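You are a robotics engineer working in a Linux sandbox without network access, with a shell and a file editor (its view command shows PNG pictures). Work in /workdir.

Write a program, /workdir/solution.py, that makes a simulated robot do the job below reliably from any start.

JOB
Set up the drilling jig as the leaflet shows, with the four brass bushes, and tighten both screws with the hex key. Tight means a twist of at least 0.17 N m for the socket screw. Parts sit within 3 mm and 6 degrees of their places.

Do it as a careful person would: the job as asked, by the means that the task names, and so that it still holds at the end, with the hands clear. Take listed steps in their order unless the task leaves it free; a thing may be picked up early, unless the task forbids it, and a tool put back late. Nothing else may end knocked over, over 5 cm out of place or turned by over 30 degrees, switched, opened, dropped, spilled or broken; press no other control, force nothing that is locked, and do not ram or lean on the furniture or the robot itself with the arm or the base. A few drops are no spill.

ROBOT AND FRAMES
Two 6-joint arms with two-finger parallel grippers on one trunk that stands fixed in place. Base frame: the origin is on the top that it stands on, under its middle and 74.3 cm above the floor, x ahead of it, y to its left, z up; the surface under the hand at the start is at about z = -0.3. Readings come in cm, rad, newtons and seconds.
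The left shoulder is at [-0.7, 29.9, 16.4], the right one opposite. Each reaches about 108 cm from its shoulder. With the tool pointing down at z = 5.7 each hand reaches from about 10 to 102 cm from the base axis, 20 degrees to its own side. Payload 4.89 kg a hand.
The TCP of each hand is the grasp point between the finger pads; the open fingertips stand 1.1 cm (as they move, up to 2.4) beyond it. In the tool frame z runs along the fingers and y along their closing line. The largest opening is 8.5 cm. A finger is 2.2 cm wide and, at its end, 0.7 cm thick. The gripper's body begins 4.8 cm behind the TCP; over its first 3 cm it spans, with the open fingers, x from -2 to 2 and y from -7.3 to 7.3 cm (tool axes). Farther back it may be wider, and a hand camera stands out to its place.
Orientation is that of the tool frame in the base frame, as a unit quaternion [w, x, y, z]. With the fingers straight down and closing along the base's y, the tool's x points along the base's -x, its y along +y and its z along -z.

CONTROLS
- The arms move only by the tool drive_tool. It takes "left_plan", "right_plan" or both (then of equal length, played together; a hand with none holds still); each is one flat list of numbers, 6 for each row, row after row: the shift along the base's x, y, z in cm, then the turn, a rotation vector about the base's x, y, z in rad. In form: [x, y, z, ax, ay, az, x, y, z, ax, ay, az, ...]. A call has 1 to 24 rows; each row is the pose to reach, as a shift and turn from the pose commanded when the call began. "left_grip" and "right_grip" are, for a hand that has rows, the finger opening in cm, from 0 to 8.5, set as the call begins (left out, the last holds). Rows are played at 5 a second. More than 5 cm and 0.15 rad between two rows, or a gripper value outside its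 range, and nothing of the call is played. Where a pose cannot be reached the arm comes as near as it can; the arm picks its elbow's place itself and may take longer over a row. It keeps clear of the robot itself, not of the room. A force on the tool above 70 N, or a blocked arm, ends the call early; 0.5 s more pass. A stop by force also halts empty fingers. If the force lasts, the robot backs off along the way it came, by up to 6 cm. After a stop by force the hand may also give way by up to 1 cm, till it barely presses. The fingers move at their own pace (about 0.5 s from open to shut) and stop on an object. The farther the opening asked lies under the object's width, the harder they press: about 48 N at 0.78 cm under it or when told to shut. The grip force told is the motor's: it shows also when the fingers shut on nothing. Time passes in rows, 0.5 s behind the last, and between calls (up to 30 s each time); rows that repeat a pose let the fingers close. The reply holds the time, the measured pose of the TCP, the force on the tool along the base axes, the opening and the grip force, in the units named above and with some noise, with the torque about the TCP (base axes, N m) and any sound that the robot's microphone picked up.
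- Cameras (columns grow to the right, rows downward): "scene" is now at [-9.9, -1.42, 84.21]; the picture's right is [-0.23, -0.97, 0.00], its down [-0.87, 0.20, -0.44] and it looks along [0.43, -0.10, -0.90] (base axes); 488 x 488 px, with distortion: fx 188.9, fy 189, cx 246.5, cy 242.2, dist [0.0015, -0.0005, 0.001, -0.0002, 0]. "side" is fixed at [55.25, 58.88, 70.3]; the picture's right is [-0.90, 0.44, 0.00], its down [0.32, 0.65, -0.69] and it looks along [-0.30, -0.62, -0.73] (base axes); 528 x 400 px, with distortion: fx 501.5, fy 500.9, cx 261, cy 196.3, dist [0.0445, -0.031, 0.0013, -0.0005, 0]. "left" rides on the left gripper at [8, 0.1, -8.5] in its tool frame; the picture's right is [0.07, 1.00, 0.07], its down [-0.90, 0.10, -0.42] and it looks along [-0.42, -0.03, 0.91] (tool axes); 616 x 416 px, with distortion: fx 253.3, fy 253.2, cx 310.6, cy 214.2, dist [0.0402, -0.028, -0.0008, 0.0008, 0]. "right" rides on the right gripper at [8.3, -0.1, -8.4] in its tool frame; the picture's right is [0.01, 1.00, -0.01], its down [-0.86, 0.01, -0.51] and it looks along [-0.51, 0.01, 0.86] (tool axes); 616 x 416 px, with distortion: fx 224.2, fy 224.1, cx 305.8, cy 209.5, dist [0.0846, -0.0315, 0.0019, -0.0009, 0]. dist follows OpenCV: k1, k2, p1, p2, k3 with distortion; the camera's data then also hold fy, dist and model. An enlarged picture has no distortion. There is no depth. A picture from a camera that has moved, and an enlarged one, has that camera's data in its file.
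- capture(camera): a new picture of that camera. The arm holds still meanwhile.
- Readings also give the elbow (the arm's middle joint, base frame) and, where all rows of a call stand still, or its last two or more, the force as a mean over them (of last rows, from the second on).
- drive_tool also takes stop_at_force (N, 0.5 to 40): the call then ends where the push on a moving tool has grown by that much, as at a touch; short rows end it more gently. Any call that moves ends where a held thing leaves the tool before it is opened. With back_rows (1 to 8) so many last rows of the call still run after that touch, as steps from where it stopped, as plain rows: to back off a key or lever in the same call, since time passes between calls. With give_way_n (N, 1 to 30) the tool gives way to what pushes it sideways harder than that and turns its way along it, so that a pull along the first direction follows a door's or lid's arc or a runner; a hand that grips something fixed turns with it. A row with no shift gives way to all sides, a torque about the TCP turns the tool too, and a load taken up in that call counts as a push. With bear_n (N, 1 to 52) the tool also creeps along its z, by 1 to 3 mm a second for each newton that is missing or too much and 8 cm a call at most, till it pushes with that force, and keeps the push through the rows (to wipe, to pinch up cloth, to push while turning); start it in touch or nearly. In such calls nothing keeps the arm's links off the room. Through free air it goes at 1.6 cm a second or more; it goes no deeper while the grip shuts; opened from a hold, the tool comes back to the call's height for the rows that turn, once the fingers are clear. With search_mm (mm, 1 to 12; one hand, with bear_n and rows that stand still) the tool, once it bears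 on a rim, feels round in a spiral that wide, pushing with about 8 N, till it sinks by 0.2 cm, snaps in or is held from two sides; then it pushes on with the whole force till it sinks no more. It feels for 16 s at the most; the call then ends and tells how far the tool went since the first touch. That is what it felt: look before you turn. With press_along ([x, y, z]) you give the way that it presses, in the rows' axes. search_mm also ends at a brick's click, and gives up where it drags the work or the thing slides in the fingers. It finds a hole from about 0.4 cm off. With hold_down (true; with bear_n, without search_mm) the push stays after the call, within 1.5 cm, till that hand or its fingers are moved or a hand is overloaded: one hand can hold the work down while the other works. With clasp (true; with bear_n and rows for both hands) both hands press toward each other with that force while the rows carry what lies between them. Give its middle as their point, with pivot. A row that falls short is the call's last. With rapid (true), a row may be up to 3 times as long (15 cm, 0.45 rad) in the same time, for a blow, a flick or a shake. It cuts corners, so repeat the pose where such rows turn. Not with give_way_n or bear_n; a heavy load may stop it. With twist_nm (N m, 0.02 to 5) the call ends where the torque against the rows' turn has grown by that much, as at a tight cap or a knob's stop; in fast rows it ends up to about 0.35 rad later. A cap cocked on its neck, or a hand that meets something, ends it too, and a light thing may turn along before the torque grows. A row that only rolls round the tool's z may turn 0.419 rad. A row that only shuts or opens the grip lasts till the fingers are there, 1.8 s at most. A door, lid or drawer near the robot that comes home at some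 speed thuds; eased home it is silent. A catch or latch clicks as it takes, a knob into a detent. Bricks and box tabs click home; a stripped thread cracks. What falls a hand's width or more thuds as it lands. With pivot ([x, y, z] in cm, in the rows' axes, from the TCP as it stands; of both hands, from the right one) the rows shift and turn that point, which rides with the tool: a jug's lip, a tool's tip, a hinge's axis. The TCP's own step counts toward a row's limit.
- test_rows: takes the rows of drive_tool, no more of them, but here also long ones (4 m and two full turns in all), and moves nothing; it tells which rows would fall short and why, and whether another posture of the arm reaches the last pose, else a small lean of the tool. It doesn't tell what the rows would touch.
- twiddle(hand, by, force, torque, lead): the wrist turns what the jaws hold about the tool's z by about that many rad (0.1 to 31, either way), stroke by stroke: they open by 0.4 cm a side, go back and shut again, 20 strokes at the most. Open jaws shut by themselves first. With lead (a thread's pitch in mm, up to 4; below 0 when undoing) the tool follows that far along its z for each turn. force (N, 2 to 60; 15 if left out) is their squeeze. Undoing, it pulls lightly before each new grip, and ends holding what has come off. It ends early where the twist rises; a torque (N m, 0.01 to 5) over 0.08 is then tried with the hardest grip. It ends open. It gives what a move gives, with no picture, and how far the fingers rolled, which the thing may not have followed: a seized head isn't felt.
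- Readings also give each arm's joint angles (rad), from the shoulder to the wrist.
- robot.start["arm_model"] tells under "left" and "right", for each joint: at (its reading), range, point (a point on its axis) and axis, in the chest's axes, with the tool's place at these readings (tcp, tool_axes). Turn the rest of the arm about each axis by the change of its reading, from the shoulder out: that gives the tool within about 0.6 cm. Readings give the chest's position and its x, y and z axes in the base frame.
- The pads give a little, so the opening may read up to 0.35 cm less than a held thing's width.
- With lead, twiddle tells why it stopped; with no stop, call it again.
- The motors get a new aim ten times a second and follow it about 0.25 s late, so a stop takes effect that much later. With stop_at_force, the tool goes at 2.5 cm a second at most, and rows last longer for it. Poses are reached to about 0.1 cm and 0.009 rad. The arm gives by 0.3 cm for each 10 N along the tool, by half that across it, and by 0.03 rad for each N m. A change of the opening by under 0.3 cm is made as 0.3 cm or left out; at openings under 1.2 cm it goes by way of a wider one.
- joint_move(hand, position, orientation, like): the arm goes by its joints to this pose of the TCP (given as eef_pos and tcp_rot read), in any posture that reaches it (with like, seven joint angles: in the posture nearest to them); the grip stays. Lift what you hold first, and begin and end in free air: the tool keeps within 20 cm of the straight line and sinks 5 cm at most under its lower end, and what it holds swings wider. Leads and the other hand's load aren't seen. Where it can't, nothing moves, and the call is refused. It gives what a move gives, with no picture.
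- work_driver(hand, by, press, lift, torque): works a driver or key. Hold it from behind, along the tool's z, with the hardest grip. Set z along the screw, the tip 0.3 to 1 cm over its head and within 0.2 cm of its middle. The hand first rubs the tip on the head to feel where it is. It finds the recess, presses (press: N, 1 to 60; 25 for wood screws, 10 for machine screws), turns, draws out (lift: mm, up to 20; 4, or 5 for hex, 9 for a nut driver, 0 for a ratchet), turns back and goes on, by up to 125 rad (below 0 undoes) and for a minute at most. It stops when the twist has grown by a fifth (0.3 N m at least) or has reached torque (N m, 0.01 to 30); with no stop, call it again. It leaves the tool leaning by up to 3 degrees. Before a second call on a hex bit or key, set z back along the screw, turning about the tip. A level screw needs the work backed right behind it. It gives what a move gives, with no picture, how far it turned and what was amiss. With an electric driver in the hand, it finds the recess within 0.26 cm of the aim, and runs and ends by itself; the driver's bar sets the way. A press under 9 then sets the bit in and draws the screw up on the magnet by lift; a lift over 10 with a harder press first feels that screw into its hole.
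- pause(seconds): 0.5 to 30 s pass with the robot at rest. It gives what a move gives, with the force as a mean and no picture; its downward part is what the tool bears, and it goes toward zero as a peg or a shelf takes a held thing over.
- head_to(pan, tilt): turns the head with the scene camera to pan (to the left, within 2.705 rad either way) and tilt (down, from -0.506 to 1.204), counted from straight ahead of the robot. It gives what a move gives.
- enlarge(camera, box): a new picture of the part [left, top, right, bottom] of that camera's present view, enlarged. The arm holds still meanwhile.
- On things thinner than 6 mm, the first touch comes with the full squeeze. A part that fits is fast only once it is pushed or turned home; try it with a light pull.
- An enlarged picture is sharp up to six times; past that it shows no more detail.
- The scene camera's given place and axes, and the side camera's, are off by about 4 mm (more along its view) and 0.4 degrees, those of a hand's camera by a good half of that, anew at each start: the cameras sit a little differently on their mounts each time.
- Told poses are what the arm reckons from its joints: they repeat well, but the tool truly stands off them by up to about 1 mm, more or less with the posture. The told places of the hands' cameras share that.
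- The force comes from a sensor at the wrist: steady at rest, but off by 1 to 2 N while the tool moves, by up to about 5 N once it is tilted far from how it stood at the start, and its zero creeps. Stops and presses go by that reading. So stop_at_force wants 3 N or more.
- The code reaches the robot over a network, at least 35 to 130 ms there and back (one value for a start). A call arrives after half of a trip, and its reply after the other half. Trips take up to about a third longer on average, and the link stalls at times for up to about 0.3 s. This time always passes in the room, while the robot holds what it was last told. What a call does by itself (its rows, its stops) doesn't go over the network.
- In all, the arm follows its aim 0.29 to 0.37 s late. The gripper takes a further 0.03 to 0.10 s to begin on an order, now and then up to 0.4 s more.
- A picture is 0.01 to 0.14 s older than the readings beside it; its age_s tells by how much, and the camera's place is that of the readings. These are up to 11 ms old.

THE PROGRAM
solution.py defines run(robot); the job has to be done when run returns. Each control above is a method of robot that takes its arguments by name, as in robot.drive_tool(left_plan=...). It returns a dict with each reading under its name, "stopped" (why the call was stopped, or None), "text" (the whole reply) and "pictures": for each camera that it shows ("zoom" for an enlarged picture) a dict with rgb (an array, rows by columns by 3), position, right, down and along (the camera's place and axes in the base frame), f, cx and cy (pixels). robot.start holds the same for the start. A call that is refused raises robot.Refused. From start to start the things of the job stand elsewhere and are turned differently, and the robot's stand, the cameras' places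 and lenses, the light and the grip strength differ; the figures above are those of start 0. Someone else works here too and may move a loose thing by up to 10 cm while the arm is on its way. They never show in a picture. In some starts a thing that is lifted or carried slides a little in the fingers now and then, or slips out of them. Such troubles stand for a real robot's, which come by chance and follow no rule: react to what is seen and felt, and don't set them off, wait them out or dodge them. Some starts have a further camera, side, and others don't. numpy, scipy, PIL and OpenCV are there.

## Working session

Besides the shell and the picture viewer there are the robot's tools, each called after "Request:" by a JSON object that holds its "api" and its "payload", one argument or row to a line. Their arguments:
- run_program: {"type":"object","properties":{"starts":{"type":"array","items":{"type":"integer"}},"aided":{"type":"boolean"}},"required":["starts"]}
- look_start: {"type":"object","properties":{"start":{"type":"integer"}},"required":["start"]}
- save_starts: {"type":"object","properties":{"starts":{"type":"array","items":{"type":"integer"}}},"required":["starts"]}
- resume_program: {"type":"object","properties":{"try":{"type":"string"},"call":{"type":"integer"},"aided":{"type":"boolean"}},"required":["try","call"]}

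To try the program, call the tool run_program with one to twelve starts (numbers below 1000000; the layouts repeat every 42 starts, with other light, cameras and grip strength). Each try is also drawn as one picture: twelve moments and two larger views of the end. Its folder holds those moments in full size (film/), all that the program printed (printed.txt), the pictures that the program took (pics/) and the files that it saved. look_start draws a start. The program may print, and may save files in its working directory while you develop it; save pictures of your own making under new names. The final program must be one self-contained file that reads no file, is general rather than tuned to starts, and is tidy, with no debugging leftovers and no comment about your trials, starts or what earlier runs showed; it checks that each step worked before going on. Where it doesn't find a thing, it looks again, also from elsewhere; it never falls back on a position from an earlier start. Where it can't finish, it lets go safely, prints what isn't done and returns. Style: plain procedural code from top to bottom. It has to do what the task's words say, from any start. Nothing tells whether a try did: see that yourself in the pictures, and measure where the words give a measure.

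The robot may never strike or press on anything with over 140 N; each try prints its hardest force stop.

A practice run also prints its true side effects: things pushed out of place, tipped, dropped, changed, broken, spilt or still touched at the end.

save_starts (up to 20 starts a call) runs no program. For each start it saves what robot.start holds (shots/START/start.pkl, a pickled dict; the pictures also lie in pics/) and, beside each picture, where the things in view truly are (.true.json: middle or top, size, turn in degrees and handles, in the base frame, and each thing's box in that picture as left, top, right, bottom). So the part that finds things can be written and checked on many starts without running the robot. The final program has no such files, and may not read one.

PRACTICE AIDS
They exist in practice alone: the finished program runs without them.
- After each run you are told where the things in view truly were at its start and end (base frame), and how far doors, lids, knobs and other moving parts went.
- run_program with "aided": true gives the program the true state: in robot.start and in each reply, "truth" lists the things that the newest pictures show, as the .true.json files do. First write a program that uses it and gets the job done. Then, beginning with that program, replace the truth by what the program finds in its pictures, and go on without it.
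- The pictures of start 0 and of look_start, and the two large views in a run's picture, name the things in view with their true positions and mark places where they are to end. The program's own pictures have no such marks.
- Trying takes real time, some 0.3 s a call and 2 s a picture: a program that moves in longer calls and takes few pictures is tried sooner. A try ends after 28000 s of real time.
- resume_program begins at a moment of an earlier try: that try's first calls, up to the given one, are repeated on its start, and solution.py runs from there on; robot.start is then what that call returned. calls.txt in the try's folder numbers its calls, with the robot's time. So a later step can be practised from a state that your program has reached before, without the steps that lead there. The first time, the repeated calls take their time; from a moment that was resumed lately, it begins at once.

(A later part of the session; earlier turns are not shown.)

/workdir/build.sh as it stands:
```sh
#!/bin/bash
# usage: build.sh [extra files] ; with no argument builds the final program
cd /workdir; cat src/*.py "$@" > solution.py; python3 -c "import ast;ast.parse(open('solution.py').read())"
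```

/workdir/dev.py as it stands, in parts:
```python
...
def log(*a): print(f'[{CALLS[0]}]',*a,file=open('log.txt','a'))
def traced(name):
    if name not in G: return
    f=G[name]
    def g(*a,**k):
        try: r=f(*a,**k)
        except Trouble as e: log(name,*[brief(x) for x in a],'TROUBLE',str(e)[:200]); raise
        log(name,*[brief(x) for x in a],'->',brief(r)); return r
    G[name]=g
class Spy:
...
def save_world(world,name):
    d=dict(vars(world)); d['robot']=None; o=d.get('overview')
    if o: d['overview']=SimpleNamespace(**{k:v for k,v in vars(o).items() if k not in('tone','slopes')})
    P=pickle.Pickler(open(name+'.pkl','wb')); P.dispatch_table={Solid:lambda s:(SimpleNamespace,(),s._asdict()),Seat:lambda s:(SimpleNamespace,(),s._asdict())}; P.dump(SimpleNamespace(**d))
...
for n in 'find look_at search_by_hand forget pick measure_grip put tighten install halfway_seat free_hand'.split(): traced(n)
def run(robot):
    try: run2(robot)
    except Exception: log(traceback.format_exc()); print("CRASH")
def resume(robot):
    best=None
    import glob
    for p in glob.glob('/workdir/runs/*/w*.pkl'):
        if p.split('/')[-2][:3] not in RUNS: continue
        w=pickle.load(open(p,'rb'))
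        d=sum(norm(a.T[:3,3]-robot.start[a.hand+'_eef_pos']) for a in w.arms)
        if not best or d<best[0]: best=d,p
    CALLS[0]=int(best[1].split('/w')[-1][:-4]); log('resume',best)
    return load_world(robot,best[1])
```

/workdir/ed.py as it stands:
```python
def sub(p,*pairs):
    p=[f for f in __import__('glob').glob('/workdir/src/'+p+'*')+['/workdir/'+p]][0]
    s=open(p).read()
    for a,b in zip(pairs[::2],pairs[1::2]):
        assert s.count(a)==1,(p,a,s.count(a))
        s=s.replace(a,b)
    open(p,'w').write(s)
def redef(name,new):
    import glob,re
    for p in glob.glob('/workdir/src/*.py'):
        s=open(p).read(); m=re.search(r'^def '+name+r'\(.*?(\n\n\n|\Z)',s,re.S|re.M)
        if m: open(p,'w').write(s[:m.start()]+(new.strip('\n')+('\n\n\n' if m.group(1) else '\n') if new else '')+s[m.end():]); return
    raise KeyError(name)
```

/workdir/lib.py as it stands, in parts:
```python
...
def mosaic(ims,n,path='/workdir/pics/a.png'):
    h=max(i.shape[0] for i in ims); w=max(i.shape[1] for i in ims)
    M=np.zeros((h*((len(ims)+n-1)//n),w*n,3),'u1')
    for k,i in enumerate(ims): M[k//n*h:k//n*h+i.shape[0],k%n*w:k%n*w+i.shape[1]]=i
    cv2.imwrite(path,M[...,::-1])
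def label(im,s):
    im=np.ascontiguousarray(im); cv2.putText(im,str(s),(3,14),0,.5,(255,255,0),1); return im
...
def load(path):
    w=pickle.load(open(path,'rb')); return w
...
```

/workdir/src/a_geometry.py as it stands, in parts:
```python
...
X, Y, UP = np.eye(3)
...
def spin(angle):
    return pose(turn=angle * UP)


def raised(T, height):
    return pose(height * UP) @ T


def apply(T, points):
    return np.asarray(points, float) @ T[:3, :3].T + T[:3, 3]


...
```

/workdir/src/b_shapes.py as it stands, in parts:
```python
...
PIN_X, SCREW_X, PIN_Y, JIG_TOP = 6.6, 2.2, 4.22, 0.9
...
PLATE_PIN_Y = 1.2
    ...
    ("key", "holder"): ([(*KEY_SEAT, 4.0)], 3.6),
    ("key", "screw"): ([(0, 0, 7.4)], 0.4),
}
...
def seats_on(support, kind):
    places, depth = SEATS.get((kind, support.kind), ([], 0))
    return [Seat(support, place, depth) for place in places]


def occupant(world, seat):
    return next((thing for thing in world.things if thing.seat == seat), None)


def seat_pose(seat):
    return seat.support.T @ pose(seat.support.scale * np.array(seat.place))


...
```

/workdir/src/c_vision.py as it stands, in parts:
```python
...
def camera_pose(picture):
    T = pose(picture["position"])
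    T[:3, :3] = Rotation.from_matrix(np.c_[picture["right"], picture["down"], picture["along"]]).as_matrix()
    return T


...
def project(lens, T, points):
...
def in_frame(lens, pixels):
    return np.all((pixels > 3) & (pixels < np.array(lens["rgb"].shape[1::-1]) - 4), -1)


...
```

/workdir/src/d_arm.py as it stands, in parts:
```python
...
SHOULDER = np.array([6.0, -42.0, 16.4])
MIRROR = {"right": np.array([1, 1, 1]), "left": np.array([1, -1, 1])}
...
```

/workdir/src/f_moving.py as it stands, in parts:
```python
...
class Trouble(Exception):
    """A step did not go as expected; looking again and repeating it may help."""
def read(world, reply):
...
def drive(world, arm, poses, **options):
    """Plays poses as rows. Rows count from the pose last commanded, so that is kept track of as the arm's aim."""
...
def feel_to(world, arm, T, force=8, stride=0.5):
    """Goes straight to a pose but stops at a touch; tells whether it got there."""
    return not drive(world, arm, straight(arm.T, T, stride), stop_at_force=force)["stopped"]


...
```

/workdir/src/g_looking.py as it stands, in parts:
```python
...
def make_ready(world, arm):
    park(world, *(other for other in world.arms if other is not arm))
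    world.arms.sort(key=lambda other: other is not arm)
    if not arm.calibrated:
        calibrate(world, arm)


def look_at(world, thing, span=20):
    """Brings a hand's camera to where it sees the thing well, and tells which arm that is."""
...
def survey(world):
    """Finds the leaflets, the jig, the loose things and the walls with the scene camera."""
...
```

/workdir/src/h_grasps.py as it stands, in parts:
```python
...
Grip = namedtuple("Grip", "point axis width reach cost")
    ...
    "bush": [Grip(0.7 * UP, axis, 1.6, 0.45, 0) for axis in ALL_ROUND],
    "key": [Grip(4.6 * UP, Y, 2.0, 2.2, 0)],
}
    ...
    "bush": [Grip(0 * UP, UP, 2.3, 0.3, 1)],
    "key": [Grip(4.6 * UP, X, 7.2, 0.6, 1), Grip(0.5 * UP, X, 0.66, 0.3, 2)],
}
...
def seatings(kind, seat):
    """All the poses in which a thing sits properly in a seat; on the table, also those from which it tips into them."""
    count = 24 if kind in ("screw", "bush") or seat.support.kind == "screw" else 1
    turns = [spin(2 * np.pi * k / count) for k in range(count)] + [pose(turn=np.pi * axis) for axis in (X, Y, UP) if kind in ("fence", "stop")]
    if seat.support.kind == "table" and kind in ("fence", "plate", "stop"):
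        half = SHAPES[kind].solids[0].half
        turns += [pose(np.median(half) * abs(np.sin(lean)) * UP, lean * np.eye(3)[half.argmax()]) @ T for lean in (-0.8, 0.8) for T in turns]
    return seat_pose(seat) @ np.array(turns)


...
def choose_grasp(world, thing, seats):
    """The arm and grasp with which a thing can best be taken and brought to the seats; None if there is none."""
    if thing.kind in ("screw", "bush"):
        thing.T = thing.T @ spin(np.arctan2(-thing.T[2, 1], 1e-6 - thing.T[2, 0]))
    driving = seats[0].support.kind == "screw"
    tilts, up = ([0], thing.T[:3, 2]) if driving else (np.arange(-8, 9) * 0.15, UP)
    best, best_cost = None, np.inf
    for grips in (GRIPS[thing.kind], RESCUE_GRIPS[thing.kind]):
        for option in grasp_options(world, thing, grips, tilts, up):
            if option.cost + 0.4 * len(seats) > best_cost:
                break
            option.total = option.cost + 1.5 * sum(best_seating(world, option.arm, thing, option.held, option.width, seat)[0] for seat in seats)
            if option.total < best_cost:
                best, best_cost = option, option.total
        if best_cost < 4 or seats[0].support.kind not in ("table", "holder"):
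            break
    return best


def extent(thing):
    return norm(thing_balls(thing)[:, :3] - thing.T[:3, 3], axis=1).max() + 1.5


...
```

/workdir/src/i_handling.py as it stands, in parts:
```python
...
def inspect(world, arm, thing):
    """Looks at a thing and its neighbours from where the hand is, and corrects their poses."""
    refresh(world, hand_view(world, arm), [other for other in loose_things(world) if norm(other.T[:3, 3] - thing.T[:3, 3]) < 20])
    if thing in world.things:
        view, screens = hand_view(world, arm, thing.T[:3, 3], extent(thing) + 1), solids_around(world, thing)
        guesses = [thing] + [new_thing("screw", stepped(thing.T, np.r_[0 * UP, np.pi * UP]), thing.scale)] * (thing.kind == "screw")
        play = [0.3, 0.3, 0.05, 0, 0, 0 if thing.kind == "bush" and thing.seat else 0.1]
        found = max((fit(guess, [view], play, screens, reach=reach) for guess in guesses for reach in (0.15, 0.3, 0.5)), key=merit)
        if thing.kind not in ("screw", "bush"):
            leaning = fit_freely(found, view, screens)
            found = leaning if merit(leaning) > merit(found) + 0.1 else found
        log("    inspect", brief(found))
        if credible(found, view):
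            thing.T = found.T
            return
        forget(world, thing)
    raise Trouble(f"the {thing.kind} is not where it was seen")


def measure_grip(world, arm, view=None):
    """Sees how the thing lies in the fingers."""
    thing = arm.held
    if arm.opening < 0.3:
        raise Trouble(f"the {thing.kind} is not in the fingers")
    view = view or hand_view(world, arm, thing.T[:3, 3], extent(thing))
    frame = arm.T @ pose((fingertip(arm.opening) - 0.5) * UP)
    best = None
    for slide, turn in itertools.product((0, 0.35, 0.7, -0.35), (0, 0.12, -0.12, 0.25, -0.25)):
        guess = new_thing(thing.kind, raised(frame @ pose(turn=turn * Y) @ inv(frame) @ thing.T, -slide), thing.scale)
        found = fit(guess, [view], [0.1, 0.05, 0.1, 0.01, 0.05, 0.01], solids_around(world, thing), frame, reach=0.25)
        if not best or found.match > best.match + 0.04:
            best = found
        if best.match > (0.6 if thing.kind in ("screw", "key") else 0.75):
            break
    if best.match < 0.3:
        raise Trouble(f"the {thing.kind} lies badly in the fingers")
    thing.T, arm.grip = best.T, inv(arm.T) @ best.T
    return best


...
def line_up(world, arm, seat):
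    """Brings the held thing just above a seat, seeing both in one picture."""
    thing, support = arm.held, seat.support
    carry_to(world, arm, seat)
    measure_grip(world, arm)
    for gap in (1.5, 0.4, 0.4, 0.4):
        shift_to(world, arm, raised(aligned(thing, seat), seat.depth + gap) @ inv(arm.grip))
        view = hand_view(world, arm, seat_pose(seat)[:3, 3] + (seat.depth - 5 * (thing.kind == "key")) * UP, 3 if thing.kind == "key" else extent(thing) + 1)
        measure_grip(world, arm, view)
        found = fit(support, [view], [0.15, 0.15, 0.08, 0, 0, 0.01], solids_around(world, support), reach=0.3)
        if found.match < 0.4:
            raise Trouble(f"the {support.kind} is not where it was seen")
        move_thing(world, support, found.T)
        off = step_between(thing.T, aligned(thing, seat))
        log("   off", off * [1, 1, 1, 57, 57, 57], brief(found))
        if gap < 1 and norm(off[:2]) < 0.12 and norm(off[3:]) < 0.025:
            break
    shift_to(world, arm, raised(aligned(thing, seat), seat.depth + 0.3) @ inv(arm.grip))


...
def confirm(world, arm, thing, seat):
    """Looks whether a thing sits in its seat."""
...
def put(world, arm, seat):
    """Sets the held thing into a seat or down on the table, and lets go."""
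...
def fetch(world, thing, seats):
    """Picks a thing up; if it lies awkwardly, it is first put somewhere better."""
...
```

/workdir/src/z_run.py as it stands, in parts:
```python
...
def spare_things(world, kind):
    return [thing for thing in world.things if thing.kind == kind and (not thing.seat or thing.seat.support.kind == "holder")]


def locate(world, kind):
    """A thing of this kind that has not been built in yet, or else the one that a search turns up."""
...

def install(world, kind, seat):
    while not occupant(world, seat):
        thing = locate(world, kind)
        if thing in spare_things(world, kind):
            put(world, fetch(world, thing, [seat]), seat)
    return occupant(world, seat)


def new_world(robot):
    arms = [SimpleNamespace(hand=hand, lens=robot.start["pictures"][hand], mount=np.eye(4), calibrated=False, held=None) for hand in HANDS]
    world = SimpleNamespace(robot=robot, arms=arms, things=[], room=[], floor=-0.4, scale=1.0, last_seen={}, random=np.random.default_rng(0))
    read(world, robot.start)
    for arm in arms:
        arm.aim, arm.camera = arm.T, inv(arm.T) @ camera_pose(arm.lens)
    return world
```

View /workdir/pics/a.png

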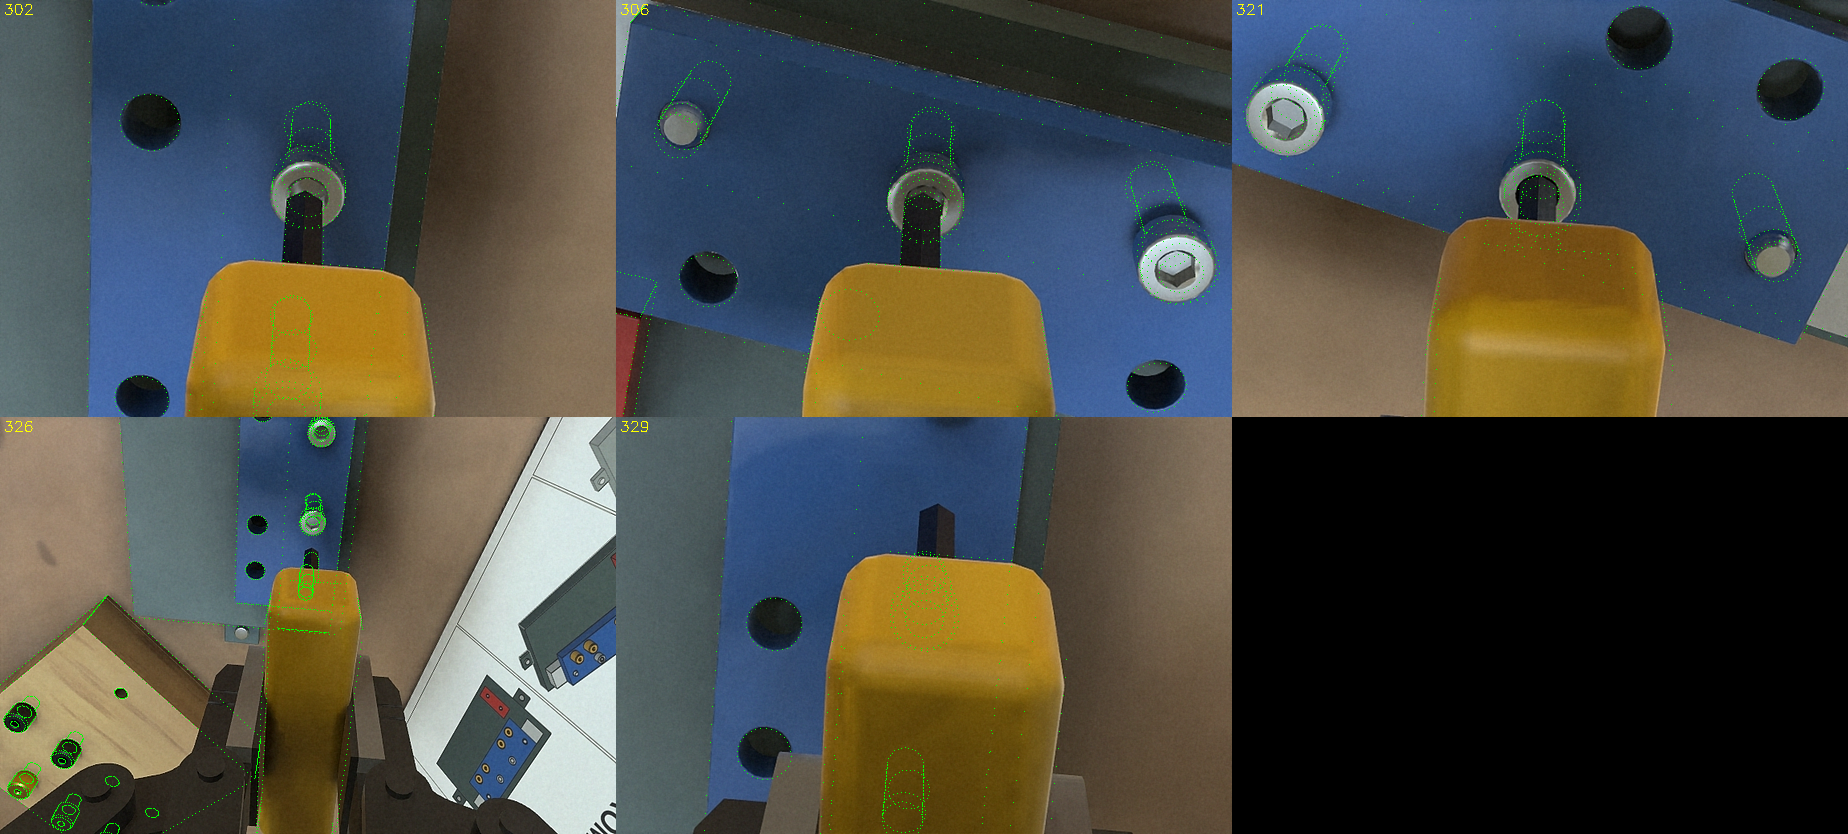

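```bash
cd /workdir && python3 - <<'E'
from ed import *
sub('b_','''    ("key", "screw"): ([(0, 0, 7.4)], 0.4),''','''    ("key", "plate"): ([(x, PLATE_PIN_Y, 6.9) for x in (-SCREW_X, SCREW_X)], 0.6),''')
sub('h_','''count = 24 if kind in ("screw", "bush") or seat.support.kind == "screw" else 1''','''count = 24 if kind in ("screw", "bush") or seat.support.kind == "plate" else 1''',
'''driving = seats[0].support.kind == "screw"''','''driving = thing.kind == "key" and seats[0].support.kind == "plate"''',
'''Grip(4.6 * UP, Y, 2.0, 2.2, 0)''','''Grip(4.5 * UP, Y, 2.0, 2.2, 0)''','Grip(4.6 * UP, X, 7.2','Grip(4.5 * UP, X, 7.2')
sub('i_','''    for slide, turn in itertools.product((0, 0.35, 0.7, -0.35), (0, 0.12, -0.12, 0.25, -0.25)):''','''    for turn, slide in itertools.product((0, 0.12, -0.12, 0.25, -0.25), (0, 0.35, 0.7, 1.05, -0.35)):''',
'''(0.6 if thing.kind in ("screw", "key") else 0.75)''','''(0.65 if thing.kind == "screw" else 0.82)''',
'''3 if thing.kind == "key" else extent(thing) + 1)''','''extent(thing) + 1)''')
sub('z_','''(not thing.seat or thing.seat.support.kind == "holder")]''','''(kind == "key" or not thing.seat or thing.seat.support.kind == "holder")]''')
redef('install','''
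def install(world, kind, seat):
    while not occupant(world, seat):
        arm = world.arms[0]
        if arm.held:
            put(world, arm, seat)
        else:
            thing = locate(world, kind)
            if thing in spare_things(world, kind) and not occupant(world, seat):
                fetch(world, thing, [seat])
    return occupant(world, seat)


def held_straight(arm):
    """Tells whether the key still lies along the tool's axis and deep enough between the pads."""
    tip, handle = apply(arm.grip, np.outer((-5.6, 4.5), arm.held.scale * UP))
    return max(norm(tip[:2]), norm(handle[:2])) < 0.3 and handle[2] < 1.3


def tighten(world, seat):
    """Turns a screw with the key till it is down on the plate and takes the twist."""
    firm_stops = 0
    for _ in range(6):
        arm = world.arms[0] if world.arms[0].held else fetch(world, locate(world, "key"), [seat])
        line_up(world, arm, seat)
        if not held_straight(arm):
            raise Trouble("the key lies askew in the fingers")
        reply = read(world, world.robot.work_driver(hand=arm.hand, by=40, press=10, lift=5, torque=WORKING_TWIST))
        arm.aim, at_stop = arm.T, arm.T
        firm = "twist" in str(reply["stopped"]) and abs(reply[arm.hand + "_torque"][2]) > SURE_TWIST
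        if firm:
            drive(world, arm, [arm.T @ spin(-0.1)] * 2)
        if not feel_to(world, arm, raised(arm.T, 2.5), 30):
            raise Trouble("the key did not come out of the screw")
        measure_grip(world, arm)
        firm_stops += firm
        log("   depth", (at_stop @ arm.grip)[2, 3] - seat_pose(seat)[2, 3], arm.grip[:3, 3], arm.grip[0, 2])
        if firm and (firm_stops > 1 or (at_stop @ arm.grip)[2, 3] < seat_pose(seat)[2, 3] - 0.2):
            return
    raise Trouble("the screw does not come tight")


def check_over(world, plate):
    """Looks at the parts that nothing holds down, and tells whether all of them are still in their places."""
    parts = [occupant(world, seat) for seat in seats_on(world.jig, "stop") + seats_on(plate, "bush")]
    for part in filter(None, parts):
        arm = look_at(world, part, 16)
        with contextlib.suppress(Trouble):
            confirm(world, arm, part, part.seat)
    return all(part in world.things for part in parts)


def get_bearings(world):
    world.arms.sort(key=lambda arm: abs(norm(world.jig.T[:3, 3] - SHOULDER * MIRROR[arm.hand]) - 50))
    make_ready(world, world.arms[0])
    locate(world, "bush")


def put_key_back(world):
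    install(world, "key", *seats_on(locate(world, "holder"), "key"))
''')
open('/workdir/src/z_run.py','a').write('''def run(robot):
    world = new_world(robot)
    to_do = ["fence", "stop", "plate", "screws", "tightening", "key back in its holder", "bushes"]
    try:
        survey(world)
        persist(world, get_bearings)
        for kind in ("fence", "stop"):
            persist(world, install, kind, *seats_on(world.jig, kind))
            to_do.remove(kind)
        plate = persist(world, install, "plate", *seats_on(world.jig, "plate"))
        to_do.remove("plate")
        for seat in seats_on(plate, "screw"):
            persist(world, install, "screw", seat)
        to_do.remove("screws")
        for seat in seats_on(plate, "key"):
            persist(world, tighten, seat)
        to_do.remove("tightening")
        persist(world, put_key_back)
        to_do.remove("key back in its holder")
        for _ in range(4):
            persist(world, install, "stop", *seats_on(world.jig, "stop"))
            for seat in seats_on(plate, "bush"):
                persist(world, install, "bush", seat)
            if persist(world, check_over, plate):
                break
        else:
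            raise Trouble("a bush or the stop is not seen in its place")
        print("The jig is set up and both screws are tight.")
    except (Trouble, robot.Refused) as trouble:
        print(f"Not done: {', '.join(to_do)} ({trouble}).")
    try:
        persist(world, free_hand)
        persist(world, park, *world.arms)
    except Trouble as trouble:
        print(f"The arms are not folded away ({trouble}).")
''')
sub('z_','''the job

''','''the job

# In N m. The job asks for 0.17; the margin covers the wrist sensor's error.
WORKING_TWIST, SURE_TWIST = 0.3, 0.22


''')
sub('dev.py','''def run(robot):
    try: run2(robot)''','''_run=run; _persist=persist
def persist(world,step,*a):
    save_world(world,f'w{CALLS[0]}'); log('==',step.__name__,*[x for x in a if isinstance(x,str)]); return _persist(world,step,*a)
def run2(robot): _run(Spy(robot))
def run(robot):
    try: run2(robot)''')
E
tail -c 2200 src/z_run.py | head -12; ./build.sh dev.py
```

```text
arms.sort(key=lambda arm: abs(norm(world.jig.T[:3, 3] - SHOULDER * MIRROR[arm.hand]) - 50))
    make_ready(world, world.arms[0])
    locate(world, "bush")


def put_key_back(world):
    install(world, "key", *seats_on(locate(world, "holder"), "key"))


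def new_world(robot):
    arms = [SimpleNamespace(hand=hand, lens=robot.start["pictures"][hand], mount=np.eye(4), calibrated=False, held=None) for hand in HANDS]
    world = SimpleNamespace(robot=robot, arms=arms, things=[], room=[], floor=-0.4, scale=1.0, last_seen={}, random=np.random.default_rng(0))
```

Request:
{"api": "run_program", "payload": {
  "starts": [1,2,3,4],
  "aided": true
}}

```text
start 1: the program ran to its end; ended at 528 s after 302 calls; force stops 0; side effects: none; picture: runs/030_start1/film.png
truly, at the start (base frame, cm): jig fence middle [13.5, 24.7, 0.1], turned 143.0 degrees; side stop middle [28.2, 21.1, 0.2], turned 18.0 degrees; bush plate middle [48.9, 36.3, 0.0], turned -1.0 degrees; brass bush middle [12.4, -15.5, 3.4], turned -160.0 degrees; brass bush middle [14.8, -18.5, 3.4], turned 14.0 degrees; brass bush middle [17.2, -21.5, 3.4], turned -75.0 degrees; brass bush middle [19.6, -24.5, 3.4], turned -145.0 degrees; socket screw middle [22.7, 12.0, -0.1], turned 26.0 degrees; socket screw middle [20.9, -36.0, -0.1], turned -108.0 degrees; leaflet middle [55.3, -0.5, 12.4], turned -107.0 degrees; hex key middle [22.8, -10.8, 5.2], turned -51.0 degrees
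truly, at the end (base frame, cm): jig fence middle [35.1, 3.1, 1.9], turned -96.0 degrees; side stop middle [28.7, 11.4, 2.0], turned 84.0 degrees; bush plate middle [33.9, 3.2, 3.1], turned -95.0 degrees; brass bush middle [12.4, -15.5, 3.4], turned -160.0 degrees; brass bush middle [14.8, -18.5, 3.4], turned 14.0 degrees; brass bush middle [17.2, -21.5, 3.4], turned -75.0 degrees; brass bush middle [19.6, -24.5, 3.4], turned -145.0 degrees; socket screw middle [60.6, -21.5, -0.1], turned -62.0 degrees; socket screw middle [20.9, -36.0, -0.1], turned -108.0 degrees
Not done: screws, tightening, key back in its holder, bushes (no clear way for the arm).
The arms are not folded away (no clear way for the arm).

start 2: the program ran to its end; ended at 740 s after 453 calls; force stops 0; side effects: none; picture: runs/030_start2/film.png
truly, at the start (base frame, cm): jig fence middle [34.3, -18.4, 0.4], turned -96.0 degrees; side stop middle [18.2, -29.1, 0.5], turned -150.0 degrees; bush plate middle [19.7, -7.7, 0.3], turned 16.0 degrees; brass bush middle [13.3, -65.1, 4.0], turned 1.0 degrees; brass bush middle [13.0, -69.3, 4.0], turned -48.0 degrees; brass bush middle [12.7, -73.6, 4.0], turned 49.0 degrees; brass bush middle [12.4, -77.8, 4.0], turned -102.0 degrees; socket screw middle [21.7, -40.0, 0.2], turned -147.0 degrees; socket screw middle [44.8, -56.8, 0.2], turned 109.0 degrees; hex key middle [25.3, -69.2, 6.0], turned -94.0 degrees; black bush middle [18.3, -69.7, 4.0], turned -94.0 degrees; bush holder middle [18.7, -71.9, 1.8], turned -94.0 degrees; black bush middle [18.6, -65.5, 4.0], turned -94.0 degrees; cabinet leg middle [32.3, 14.0, 5.0], turned -88.0 degrees; cabinet leg middle [23.8, 13.7, 5.0], turned -88.0 degrees; cabinet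 leg middle [32.0, 22.5, 5.0], turned -88.0 degrees
truly, at the end (base frame, cm): jig fence middle [34.7, -47.6, 2.3], turned 92.0 degrees; side stop middle [26.4, -39.5, 2.4], turned 92.0 degrees; bush plate middle [33.4, -47.8, 3.7], turned -88.0 degrees; brass bush middle [13.3, -65.1, 4.0], turned 1.0 degrees; brass bush middle [13.0, -69.3, 4.0], turned -48.0 degrees; brass bush middle [12.7, -73.6, 4.0], turned 49.0 degrees; brass bush middle [12.4, -77.8, 4.0], turned -102.0 degrees; socket screw middle [21.7, -40.0, 0.2], turned -147.0 degrees; socket screw middle [34.6, -45.3, 3.4], turned -72.0 degrees
Not done: screws, tightening, key back in its holder, bushes (the screw is not where it was seen).

start 3: the program ran to its end; ended at 803 s after 574 calls; force stops 0; side effects: none; picture: runs/030_start3/film.png
truly, at the start (base frame, cm): jig fence middle [41.3, 51.0, 0.4], turned 19.0 degrees; side stop middle [41.1, 43.4, 0.5], turned 137.0 degrees; bush plate middle [13.4, 25.0, 0.3], turned 108.0 degrees; brass bush middle [29.8, -14.6, 4.0], turned -19.0 degrees; brass bush middle [29.1, -18.9, 4.0], turned 76.0 degrees; brass bush middle [28.5, -23.2, 4.0], turned 25.0 degrees; brass bush middle [27.9, -27.4, 4.0], turned -132.0 degrees; socket screw middle [47.0, 4.2, 0.2], turned -152.0 degrees; socket screw middle [16.4, -17.7, 0.2], turned -28.0 degrees; hex key middle [41.6, -19.6, 6.2], turned -98.0 degrees; black bush middle [35.1, -15.4, 4.0], turned -98.0 degrees; black bush middle [34.5, -19.7, 4.0], turned -98.0 degrees; leaflet middle [60.9, 6.9, 12.6], turned -85.0 degrees; bush holder middle [34.7, -21.9, 1.8], turned -98.0 degrees
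truly, at the end (base frame, cm): jig fence middle [37.0, 9.0, 2.4], turned 94.0 degrees; side stop middle [28.3, 17.1, 2.5], turned 94.0 degrees; bush plate middle [35.7, 8.9, 3.8], turned -86.0 degrees; brass bush middle [29.1, -14.6, 4.0], turned -18.0 degrees; brass bush middle [28.6, -18.9, 4.0], turned 77.0 degrees; brass bush middle [28.0, -23.2, 4.0], turned 27.0 degrees; brass bush middle [27.5, -27.4, 4.0], turned -130.0 degrees; socket screw middle [36.9, 11.4, 3.4], turned -32.0 degrees; socket screw middle [37.2, 6.6, 3.4], turned 174.0 degrees
Not done: tightening, key back in its holder, bushes (the holder is not where it was seen).

start 4: the program ran to its end; ended at 448 s after 285 calls; force stops 0; side effects: none; picture: runs/030_start4/film.png
truly, at the start (base frame, cm): jig fence middle [22.1, 45.3, 0.6], turned -97.0 degrees; side stop middle [30.5, 44.0, 0.6], turned 140.0 degrees; bush plate middle [36.1, 21.7, 0.5], turned 152.0 degrees; brass bush middle [20.8, -21.0, 3.7], turned 18.0 degrees; brass bush middle [20.6, -24.7, 3.7], turned -100.0 degrees; brass bush middle [20.4, -28.5, 3.7], turned -178.0 degrees; brass bush middle [20.1, -32.3, 3.7], turned 180.0 degrees; socket screw middle [12.5, -20.0, 0.4], turned -179.0 degrees; socket screw middle [28.7, -14.8, 0.4], turned -67.0 degrees; leaflet middle [48.9, -7.6, 12.3], turned -101.0 degrees; hex key middle [31.5, -24.5, 5.5], turned -93.0 degrees; black bush middle [25.5, -21.3, 3.7], turned -93.0 degrees; black bush middle [25.3, -25.0, 3.7], turned -93.0 degrees; bush holder middle [25.6, -26.9, 1.8], turned -93.0 degrees
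truly, at the end (base frame, cm): jig fence middle [29.6, -1.1, 2.3], turned -93.0 degrees; side stop middle [23.0, 6.8, 2.3], turned 87.0 degrees; bush plate middle [28.5, -1.0, 3.5], turned -93.0 degrees; brass bush middle [20.8, -21.0, 3.7], turned 18.0 degrees; brass bush middle [20.6, -24.7, 3.7], turned -100.0 degrees; brass bush middle [20.4, -28.5, 3.7], turned -178.0 degrees; brass bush middle [20.1, -32.3, 3.7], turned 180.0 degrees; socket screw middle [12.5, -20.0, 0.4], turned -179.0 degrees; socket screw middle [29.8, 1.0, 3.1], turned -116.0 degrees
Not done: screws, tightening, key back in its holder, bushes (no clear way for the arm).
The arms are not folded away (no clear way for the arm).
```

```bash
cd /workdir; cat > lg.sh <<'E'
#!/bin/bash
# lg.sh run from to [pattern-to-drop]
awk -F'[][]' -v a=$2 -v b=$3 '/^\[/{k=($2>=a&&$2<=b)} k' /workdir/runs/$1/log.txt | grep -v "colour\|stock" | grep -v "${4:-@@@}" | sed "s/{'hand.*0.3}//; s/stopped in row//; s/drive_tool//; s/'stop_at_force': //; s/  */ /g" | cut -c1-${W:-170}
E
chmod +x lg.sh; for s in 1 2 3 4; do echo start $s; grep -a "^\[[0-9]*\] \(TROUBLE\|==\)" runs/030_start$s/log.txt | cut -c1-90 | tr '\n' ';'; echo; done
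```

```text
start 1
[15] == get_bearings;[49] == g fence;[112] == g stop;[141] == g plate;[172] == g screw;[194] TROUBLE stopped in row 6 (right hand): the held thing left the tool; the commanded p;[210] TROUBLE the screw is not where it was seen;[225] TROUBLE there is no way to grasp the screw;[229] TROUBLE the screw is not where it was seen;[240] TROUBLE the screw is not where it was seen;[274] TROUBLE there is no way to grasp the screw;[284] TROUBLE no clear way for the arm;[286] TROUBLE no clear way for the arm;[286] == g;[288] == park;[288] TROUBLE no clear way for the arm;[290] TROUBLE no clear way for the arm;[292] TROUBLE no clear way for the arm;[294] TROUBLE no clear way for the arm;[296] TROUBLE no clear way for the arm;[298] TROUBLE no clear way for the arm;[300] TROUBLE no clear way for the arm;[302] TROUBLE no clear way for the arm;
start 2
[20] == get_bearings;[56] == g fence;[85] == g stop;[144] == g plate;[175] == g screw;[233] == g screw;[246] TROUBLE the screw is not where it was seen;[256] TROUBLE the screw is not where it was seen;[299] TROUBLE the screw is not where it was seen;[346] TROUBLE the screw is not where it was seen;[376] TROUBLE the screw is not where it was seen;[389] TROUBLE the screw is not where it was seen;[397] TROUBLE the screw is not where it was seen;[447] TROUBLE the screw is not where it was seen;[447] == g;[448] == park;[448] TROUBLE no clear way for the arm;
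start 3
[15] == get_bearings;[45] == g fence;[57] TROUBLE the fingers missed the fence;[95] == g stop;[122] == g plate;[183] == g screw;[235] == g screw;[305] == g;[327] TROUBLE the key lies askew in the fingers;[369] TROUBLE the key lies askew in the fingers;[415] TROUBLE the key does not go in;[455] TROUBLE the key does not go in;[494] TROUBLE the key lies askew in the fingers;[502] TROUBLE the holder is not where it was seen;[508] TROUBLE the holder is not where it was seen;[514] TROUBLE the holder is not where it was seen;[514] == g;[520] TROUBLE the holder is not where it was seen;[526] TROUBLE the holder is not where it was seen;[532] TROUBLE the holder is not where it was seen;[538] TROUBLE the holder is not where it was seen;[544] TROUBLE the holder is not where it was seen;[568] TROUBLE the key is not seen in its place;[570] == park;
start 4
[15] == get_bearings;[45] == g fence;[125] == g stop;[152] == g plate;[165] TROUBLE stopped in row 12 (right hand): the held thing left the tool; the commanded ;[196] == g screw;[236] == g screw;[248] TROUBLE no clear way for the arm;[251] TROUBLE no clear way for the arm;[254] TROUBLE no clear way for the arm;[257] TROUBLE no clear way for the arm;[260] TROUBLE no clear way for the arm;[263] TROUBLE no clear way for the arm;[266] TROUBLE no clear way for the arm;[269] TROUBLE no clear way for the arm;[269] == g;[271] == park;[271] TROUBLE no clear way for the arm;[273] TROUBLE no clear way for the arm;[275] TROUBLE no clear way for the arm;[277] TROUBLE no clear way for the arm;[279] TROUBLE no clear way for the arm;[281] TROUBLE no clear way for the arm;[283] TROUBLE no clear way for the arm;[285] TROUBLE no clear way for the arm;
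```

```bash
cd /workdir && sed -i 's/    G\[name\]=g/    g.__name__=name; G[name]=g/' dev.py; ./lg.sh 030_start1 172 286 free_hand; echo; ./lg.sh 030_start4 236 251; echo; ./lg.sh 030_start2 233 300
```

```text
[172] confirm <plate [34. 3.24 3.21] yaw -95.1 tilt 0.0 m0.97 s0.89> [ 0.02 0.01 -0.07 0. 0. 0.01]
[172] put right seat(jig,[33.98 3.23 3.28]) -> None
[172] install plate seat(jig,[33.98 3.23 3.28]) -> <plate [34. 3.24 3.21] yaw -95.1 tilt 0.0 m0.99 s1.00>
[172] == g screw
[174] look_at <screw [22.88 11.95 -0.04] yaw -76.5 tilt 84.2 m0.70 s1.00> -> right
[175] find screw [22.88 11.95 -0.04] [12 12] [<screw [22.88 11.95 -0.04] yaw -76.5 tilt 84.2 m0.70 s1.00>] -> <screw [22.77 11.74 -0.04] yaw -84.6 tilt 84.2 m0.53 s1.00>
[176] inspect <screw [22.8 11.92 -0.04] yaw -84.4 tilt 84.2 m0.60 s1.00>
[176] halfway_seat <screw [22.8 11.92 -0.04] yaw -84.4 tilt 84.2 m0.70 s1.00> [seat(plate,[35.33 5.25 4.17])] inf -> seat(table,[ 49. -36.49 -0.04])
[176] grasp <screw [22.8 11.92 -0.04] yaw -84.4 tilt 84.2 m0.70 s1.00> plan(right 2.70 2.94 zin[ 1. -0. 0.05])
[182] find screw [22.8 11.92 -0.04] [12 12] [<screw [22.8 11.92 -0.04] yaw -84.4 tilt 84.2 m0.70 s1.00>] -> <screw [22.7 12.03 -0.04] yaw 107.2 tilt 84.2 m0.59 s1.00>
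[183] inspect <screw [22.8 12.05 -0.03] yaw -84.9 tilt 84.2 m0.47 s1.00>
[187] * {4} t 279.9 4 (right hand): touch {} [22.65, 13.78, 2.14] F [0.4, -0.1, 0.9] M [0.0, 0.05, -0.01] 1.39
[187] deeper 0.03286966983995043
[190] measure_grip right -> <screw [22.82 11.93 4.27] yaw -84.8 tilt 83.7 m0.57 s0.79>
[190] pick <screw [22.82 11.93 4.27] yaw -84.8 tilt 83.7 m0.70 s1.00> [seat(table,[ 49. -36.49 0.56])] -> right
[194] * {} t 293.2 6 (right hand): the held thing left the tool {'heard': 'thud'} [54.96, -32.45, 22.51] F [0.4, -0.5, 0.2] M [0.05, 0.07, -0.02] 0.0
[194] put right seat(table,[ 49. -36.49 -0.04]) TROUBLE 6 (right hand): the held thing left the tool; the commanded pose is now the measured one
[194] install screw seat(plate,[35.33 5.25 2.92]) TROUBLE 6 (right hand): the held thing left the tool; the commanded pose is now the measured one
[194] TROUBLE 6 (right hand): the held thing left the tool; the commanded pose is now the measured one
[195] forget <screw [ 53.57 -32.65 20.25] yaw -71.6 tilt 99.8 m0.70 s1.00> -> None
[198] find screw [ 50.59 -34.91 -0.03] [26 26] -> None
[201] find screw [ 37.34 -23.87 -0.03] [26 26] -> None
[206] find screw [ 0.83 10.44 -0.03] [26 26] -> <screw [-15.45 7.81 -0.04] yaw 2.1 tilt 84.2 m0.54 s1.00>
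[206] search_by_hand screw 5 -> <screw [-15.45 7.81 -0.04] yaw 2.1 tilt 84.2 m0.54 s1.00>
[208] look_at <screw [-15.45 7.81 -0.04] yaw 2.1 tilt 84.2 m0.54 s1.00> -> right
[209] find screw [-15.45 7.81 -0.04] [12 12] [<screw [-15.45 7.81 -0.04] yaw 2.1 tilt 84.2 m0.54 s1.00>] -> <screw [-14.71 8.18 -0.04] yaw -85.5 tilt 84.2 m0.62 s1.00>
[210] inspect <screw [-14.8 8.26 -0.04] yaw -92.5 tilt 84.2 m0.40 s1.00>
[210] forget <screw [-14.71 8.18 -0.04] yaw -85.5 tilt 84.2 m0.54 s1.00> -> None
[210] install screw seat(plate,[35.33 5.25 2.92]) TROUBLE the screw is not where it was seen
[210] TROUBLE the screw is not where it was seen
[214] find screw [ 1.02 13.69 -0.03] [26 26] -> <screw [-21.81 14.97 -0.04] yaw 6.4 tilt 84.2 m0.49 s1.00>
[214] search_by_hand screw 5 -> <screw [-21.81 14.97 -0.04] yaw 6.4 tilt 84.2 m0.49 s1.00>
[214] grasp <screw [-21.81 14.97 -0.04] yaw 6.4 tilt 84.2 m0.49 s1.00> plan(left 2.30 4.42 zin[ 0.85 -0. -0.52])
[224] find screw [-21.81 14.97 -0.04] [12 12] [<screw [-21.81 14.97 -0.04] yaw 6.4 tilt 84.2 m0.49 s1.00>] -> <screw [-20.15 13.04 -0.04] yaw 94.0 tilt 84.2 m0.52 s1.00>
[225] inspect <screw [-20.06 13.12 -0.04] yaw -88.3 tilt 84.2 m0.41 s1.00>
[225] grasp <screw [-20.06 13.12 -0.04] yaw -88.3 tilt 84.2 m0.49 s1.00> None
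[225] pick <screw [-20.06 13.12 -0.04] yaw -88.3 tilt 84.2 m0.49 s1.00> [seat(plate,[35.33 5.25 4.17])] TROUBLE there is no way to grasp the screw
[225] install screw seat(plate,[35.33 5.25 2.92]) TROUBLE there is no way to grasp the screw
[225] TROUBLE there is no way to grasp the screw
[228] look_at <screw [-20.06 13.12 -0.04] yaw -88.3 tilt 84.2 m0.49 s1.00> -> left
[229] find screw [-20.06 13.12 -0.04] [12 12] [<screw [-20.06 13.12 -0.04] yaw -88.3 tilt 84.2 m0.49 s1.00>] -> None
[229] forget <screw [-20.06 13.12 -0.04] yaw -88.3 tilt 84.2 m0.49 s1.00> -> None
[229] install screw seat(plate,[35.33 5.25 2.92]) TROUBLE the screw is not where it was seen
[229] TROUBLE the screw is not where it was seen
[233] find screw [ 2.95 16.59 -0.03] [26 26] -> None
[236] find screw [ 33.08 -17.1 -0.03] [26 26] -> <screw [35.24 -7.38 1.84] yaw -5.3 tilt 84.2 m0.59 s1.00>
[236] search_by_hand screw 5 -> <screw [35.24 -7.38 1.84] yaw -5.3 tilt 84.2 m0.59 s1.00>
[238] look_at <screw [35.24 -7.38 1.84] yaw -5.3 tilt 84.2 m0.59 s1.00> -> left
[240] inspect <screw [34.98 -7.12 1.84] yaw -5.5 tilt 84.2 m0.44 s1.00>
[240] forget <screw [35.05 -7.05 1.84] yaw -5.2 tilt 84.2 m0.59 s1.00> -> None
[240] install screw seat(plate,[35.33 5.25 2.92]) TROUBLE the screw is not where it was seen
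[240] TROUBLE the screw is not where it was seen
[246] find screw [36.6 -8.76 -0.03] [26 26] -> None
[249] find screw [ 7.96 -3.84 -0.03] [26 26] -> None
[252] find screw [ 9.88 13.17 -0.03] [26 26] -> None
[257] find screw [11.04 55.2 -0.03] [26 26] -> None
[264] find screw [ 36.99 -30.44 -0.03] [26 26] -> None
[264] search_by_hand screw 5 TROUBLE no screw is to be seen
[267] find screw [38.62 -3.75 -0.03] [26 26] -> None
[270] find screw [ 2.38 -11.13 -0.03] [26 26] -> <screw [-23.08 -18.62 -0.04] yaw -84.9 tilt 84.2 m0.62 s1.00>
[270] search_by_hand screw 14 -> <screw [-23.08 -18.62 -0.04] yaw -84.9 tilt 84.2 m0.62 s1.00>
[272] look_at <screw [-23.08 -18.62 -0.04] yaw -84.9 tilt 84.2 m0.62 s1.00> -> left
[273] find screw [-23.08 -18.62 -0.04] [12 12] [<screw [-23.08 -18.62 -0.04] yaw -84.9 tilt 84.2 m0.62 s1.00>] -> <screw [-24.94 -22.12 -0.04] yaw -85.2 tilt 84.2 m0.57 s
[274] inspect <screw [-25.06 -22.11 -0.03] yaw -92.8 tilt 84.2 m0.49 s1.00>
[274] halfway_seat <screw [-25.06 -22.11 -0.03] yaw -92.8 tilt 84.2 m0.62 s1.00> [seat(plate,[35.33 5.25 4.17])] inf -> None
[274] grasp <screw [-25.06 -22.11 -0.03] yaw -92.8 tilt 84.2 m0.62 s1.00> None
[274] pick <screw [-25.06 -22.11 -0.03] yaw -92.8 tilt 84.2 m0.62 s1.00> [seat(plate,[35.33 5.25 4.17])] TROUBLE there is no way to grasp the screw
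[274] install screw seat(plate,[35.33 5.25 2.92]) TROUBLE there is no way to grasp the screw
[274] TROUBLE there is no way to grasp the screw
[277] look_at <screw [-25.06 -22.11 -0.03] yaw -92.8 tilt 84.2 m0.62 s1.00> -> left
[278] find screw [-25.06 -22.11 -0.03] [12 12] [<screw [-25.06 -22.11 -0.03] yaw -92.8 tilt 84.2 m0.62 s1.00>] -> <screw [-19.01 -23.71 -0.04] yaw -96.5 tilt 84.2 m0.64 s
[279] inspect <screw [-19.02 -23.8 -0.03] yaw -97.0 tilt 84.2 m0.54 s1.00>
[279] halfway_seat <screw [-19.02 -23.8 -0.03] yaw -97.0 tilt 84.2 m0.62 s1.00> [seat(plate,[35.33 5.25 4.17])] inf -> seat(table,[37. 29.51 -0.04])
[279] grasp <screw [-19.02 -23.8 -0.03] yaw -97.0 tilt 84.2 m0.62 s1.00> plan(right 4.33 5.03 zin[ 0.88 -0. 0.48])
[284] pick <screw [-19.02 -23.8 -0.03] yaw -97.0 tilt 84.2 m0.62 s1.00> [seat(table,[37. 29.51 0.56])] TROUBLE no clear way for the arm
[284] install screw seat(plate,[35.33 5.25 2.92]) TROUBLE no clear way for the arm
[284] TROUBLE no clear way for the arm
[286] look_at <screw [-19.02 -23.8 -0.03] yaw -97.0 tilt 84.2 m0.62 s1.00> TROUBLE no clear way for the arm
[286] install screw seat(plate,[35.33 5.25 2.92]) TROUBLE no clear way for the arm
[286] TROUBLE no clear way for the arm
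[286] == g

[236] confirm <screw [29.83 0.98 3.17] yaw -93.7 tilt 0.0 m0.68 s0.63> [ 0.12 -0.09 0.01 0. 0. 0. ]
[236] put left seat(plate,[29.71 1.06 3.16]) -> None
[236] install screw seat(plate,[29.71 1.06 3.16]) -> <screw [29.83 0.98 3.17] yaw -93.7 tilt 0.0 m0.66 s1.00>
[236] == g screw
[239] find screw [ 1.84 -11.68 0.37] [26 26] -> <screw [-20.6 -17.06 0.35] yaw -85.4 tilt 84.2 m0.65 s1.00>
[239] search_by_hand screw 14 -> <screw [-20.6 -17.06 0.35] yaw -85.4 tilt 84.2 m0.65 s1.00>
[241] look_at <screw [-20.6 -17.06 0.35] yaw -85.4 tilt 84.2 m0.65 s1.00> -> left
[242] find screw [-20.6 -17.06 0.35] [12 12] [<screw [-20.6 -17.06 0.35] yaw -85.4 tilt 84.2 m0.65 s1.00>] -> <screw [-18.89 -29.19 0.35] yaw 75.4 tilt 84.2 m0.64 s1.00>
[243] inspect <screw [-18.96 -29.24 0.36] yaw 77.8 tilt 84.2 m0.40 s1.00>
[243] grasp <screw [-18.96 -29.24 0.36] yaw 77.8 tilt 84.2 m0.65 s1.00> plan(right 2.15 3.21 zin[ 0.66 0. -0.75])
[248] pick <screw [-18.96 -29.24 0.36] yaw 77.8 tilt 84.2 m0.65 s1.00> [seat(plate,[29.45 -3.08 4.39])] TROUBLE no clear way for the arm
[248] install screw seat(plate,[29.45 -3.08 3.16]) TROUBLE no clear way for the arm
[248] TROUBLE no clear way for the arm
[250] free_hand -> None
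[250] grasp <screw [-18.96 -29.24 0.36] yaw 77.8 tilt 84.2 m0.65 s1.00> plan(right 1.36 2.41 zin[ 0.66 0. -0.75])
[251] pick <screw [-18.96 -29.24 0.36] yaw 77.8 tilt 84.2 m0.65 s1.00> [seat(plate,[29.45 -3.08 4.39])] TROUBLE no clear way for the arm
[251] install screw seat(plate,[29.45 -3.08 3.16]) TROUBLE no clear way for the arm
[251] TROUBLE no clear way for the arm

[233] confirm <screw [ 34.54 -45.31 3.4 ] yaw -87.7 tilt 0.0 m0.59 s0.58> [-0. 0.02 0.04 0. 0. 0. ]
[233] put right seat(plate,[ 34.54 -45.33 3.36]) -> None
[233] install screw seat(plate,[ 34.54 -45.33 3.36]) -> <screw [ 34.54 -45.31 3.4 ] yaw -87.7 tilt 0.0 m0.53 s1.00>
[233] == g screw
[240] find screw [ 1.36 -72.28 0.17] [26 26] -> <screw [-12.84 -54.2 0.21] yaw -109.4 tilt 84.2 m0.40 s1.00>
[240] search_by_hand screw 14 -> <screw [-12.84 -54.2 0.21] yaw -109.4 tilt 84.2 m0.40 s1.00>
[240] grasp <screw [-12.84 -54.2 0.21] yaw -109.4 tilt 84.2 m0.40 s1.00> plan(right 1.74 2.41 zin[ 0.54 -0. -0.84])
[246] find screw [-12.84 -54.2 0.21] [12 12] [<screw [-12.84 -54.2 0.21] yaw -109.4 tilt 84.2 m0.40 s1.00>] -> None
[246] forget <screw [-12.84 -54.2 0.21] yaw -109.4 tilt 84.2 m0.40 s1.00> -> None
[246] pick <screw [-12.84 -54.2 0.21] yaw -109.4 tilt 84.2 m0.40 s1.00> [seat(plate,[ 34.73 -50. 4.74])] TROUBLE the screw is not where it was seen
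[246] install screw seat(plate,[ 34.73 -50. 3.36]) TROUBLE the screw is not where it was seen
[246] TROUBLE the screw is not where it was seen
[247] free_hand -> None
[250] find screw [ 3.45 -61.96 0.17] [26 26] -> None
[253] find screw [ 32.48 -93.56 0.17] [26 26] -> <screw [ 24.53 -81.29 0.21] yaw -9.2 tilt 84.2 m0.45 s0.89>
[253] search_by_hand screw 5 -> <screw [ 24.53 -81.29 0.21] yaw -9.2 tilt 84.2 m0.45 s0.89>
[255] look_at <screw [ 24.53 -81.29 0.21] yaw -9.2 tilt 84.2 m0.45 s0.89> -> right
[256] find screw [ 24.53 -81.29 0.21] [12 12] [<screw [ 24.53 -81.29 0.21] yaw -9.2 tilt 84.2 m0.45 s0.89>] -> None
[256] forget <screw [ 24.53 -81.29 0.21] yaw -9.2 tilt 84.2 m0.45 s0.89> -> None
[256] install screw seat(plate,[ 34.73 -50. 3.36]) TROUBLE the screw is not where it was seen
[256] TROUBLE the screw is not where it was seen
[257] free_hand -> None
[262] find screw [ 28.35 -89.78 0.17] [26 26] -> None
[265] find screw [ 0.85 -75.28 0.17] [26 26] -> None
[268] find screw [ 26.05 -84. 0.17] [26 26] -> None
[273] find screw [ 8.53 -57.81 0.17] [26 26] -> None
[276] find screw [ 42.33 -60.23 0.17] [26 26] -> None
[276] search_by_hand screw 5 TROUBLE no screw is to be seen
[281] find screw [ 4.25 -58.39 0.17] [26 26] -> None
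[284] find screw [ 21.57 -94.02 0.17] [26 26] -> None
[287] find screw [ 0.95 -85.46 0.17] [26 26] -> None
[292] find screw [ 43.43 -48.35 0.17] [26 26] -> None
[295] find screw [ 39.42 -84.53 0.17] [26 26] -> <screw [ 34.04 -58.19 2.05] yaw -21.6 tilt 84.2 m0.44 s0.47>
[295] search_by_hand screw 14 -> <screw [ 34.04 -58.19 2.05] yaw -21.6 tilt 84.2 m0.44 s0.47>
[297] look_at <screw [ 34.04 -58.19 2.05] yaw -21.6 tilt 84.2 m0.44 s0.47> -> right
[298] find screw [ 34.04 -58.19 2.05] [12 12] [<screw [ 34.04 -58.19 2.05] yaw -21.6 tilt 84.2 m0.44 s0.47>] -> <screw [ 35.75 -58.08 0.21] yaw -31.8 tilt 84.2 m0.71 s0.2
[299] inspect <screw [ 35.82 -57.98 0.21] yaw -30.9 tilt 84.2 m0.51 s0.17>
[299] forget <screw [ 35.75 -58.08 0.21] yaw -31.8 tilt 84.2 m0.44 s0.47> -> None
[299] install screw seat(plate,[ 34.73 -50. 3.36]) TROUBLE the screw is not where it was seen
[299] TROUBLE the screw is not where it was seen
[300] free_hand -> None
```

```bash
cd /workdir && cat > t2.py <<'E'
from lib import *
ims=[]
for f in sorted(glob.glob('runs/0[23][04]_*/v*.pkl')):
    d=pickle.load(open(f,'rb')); 
    if 'truth' not in d: continue
    T=camera_pose(d['lens'])@d['mount']
    for t in d['truth']:
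        if t['name']=='socket screw' and t['tilt']>60 and t['centre'][2]<1:
            c=np.array(t['centre']); p=project(d['lens'],T,c); px=(c-T[:3,3])@T[:3,2]/d['lens']['f']
            if in_frame(d['lens'],p) and px<.13:
                n=int(7/px); ims.append(label(cv2.resize(cv2.getRectSubPix(d['lens']['rgb'],(n,n),tuple(map(float,p))),(150,150),interpolation=cv2.INTER_CUBIC),f[6:8]+f[14]+':'+f[-7:-4]+' %.2f'%px))
print(len(ims)); mosaic(ims[:72],12)
E
python3 t2.py
```

```text
258
```

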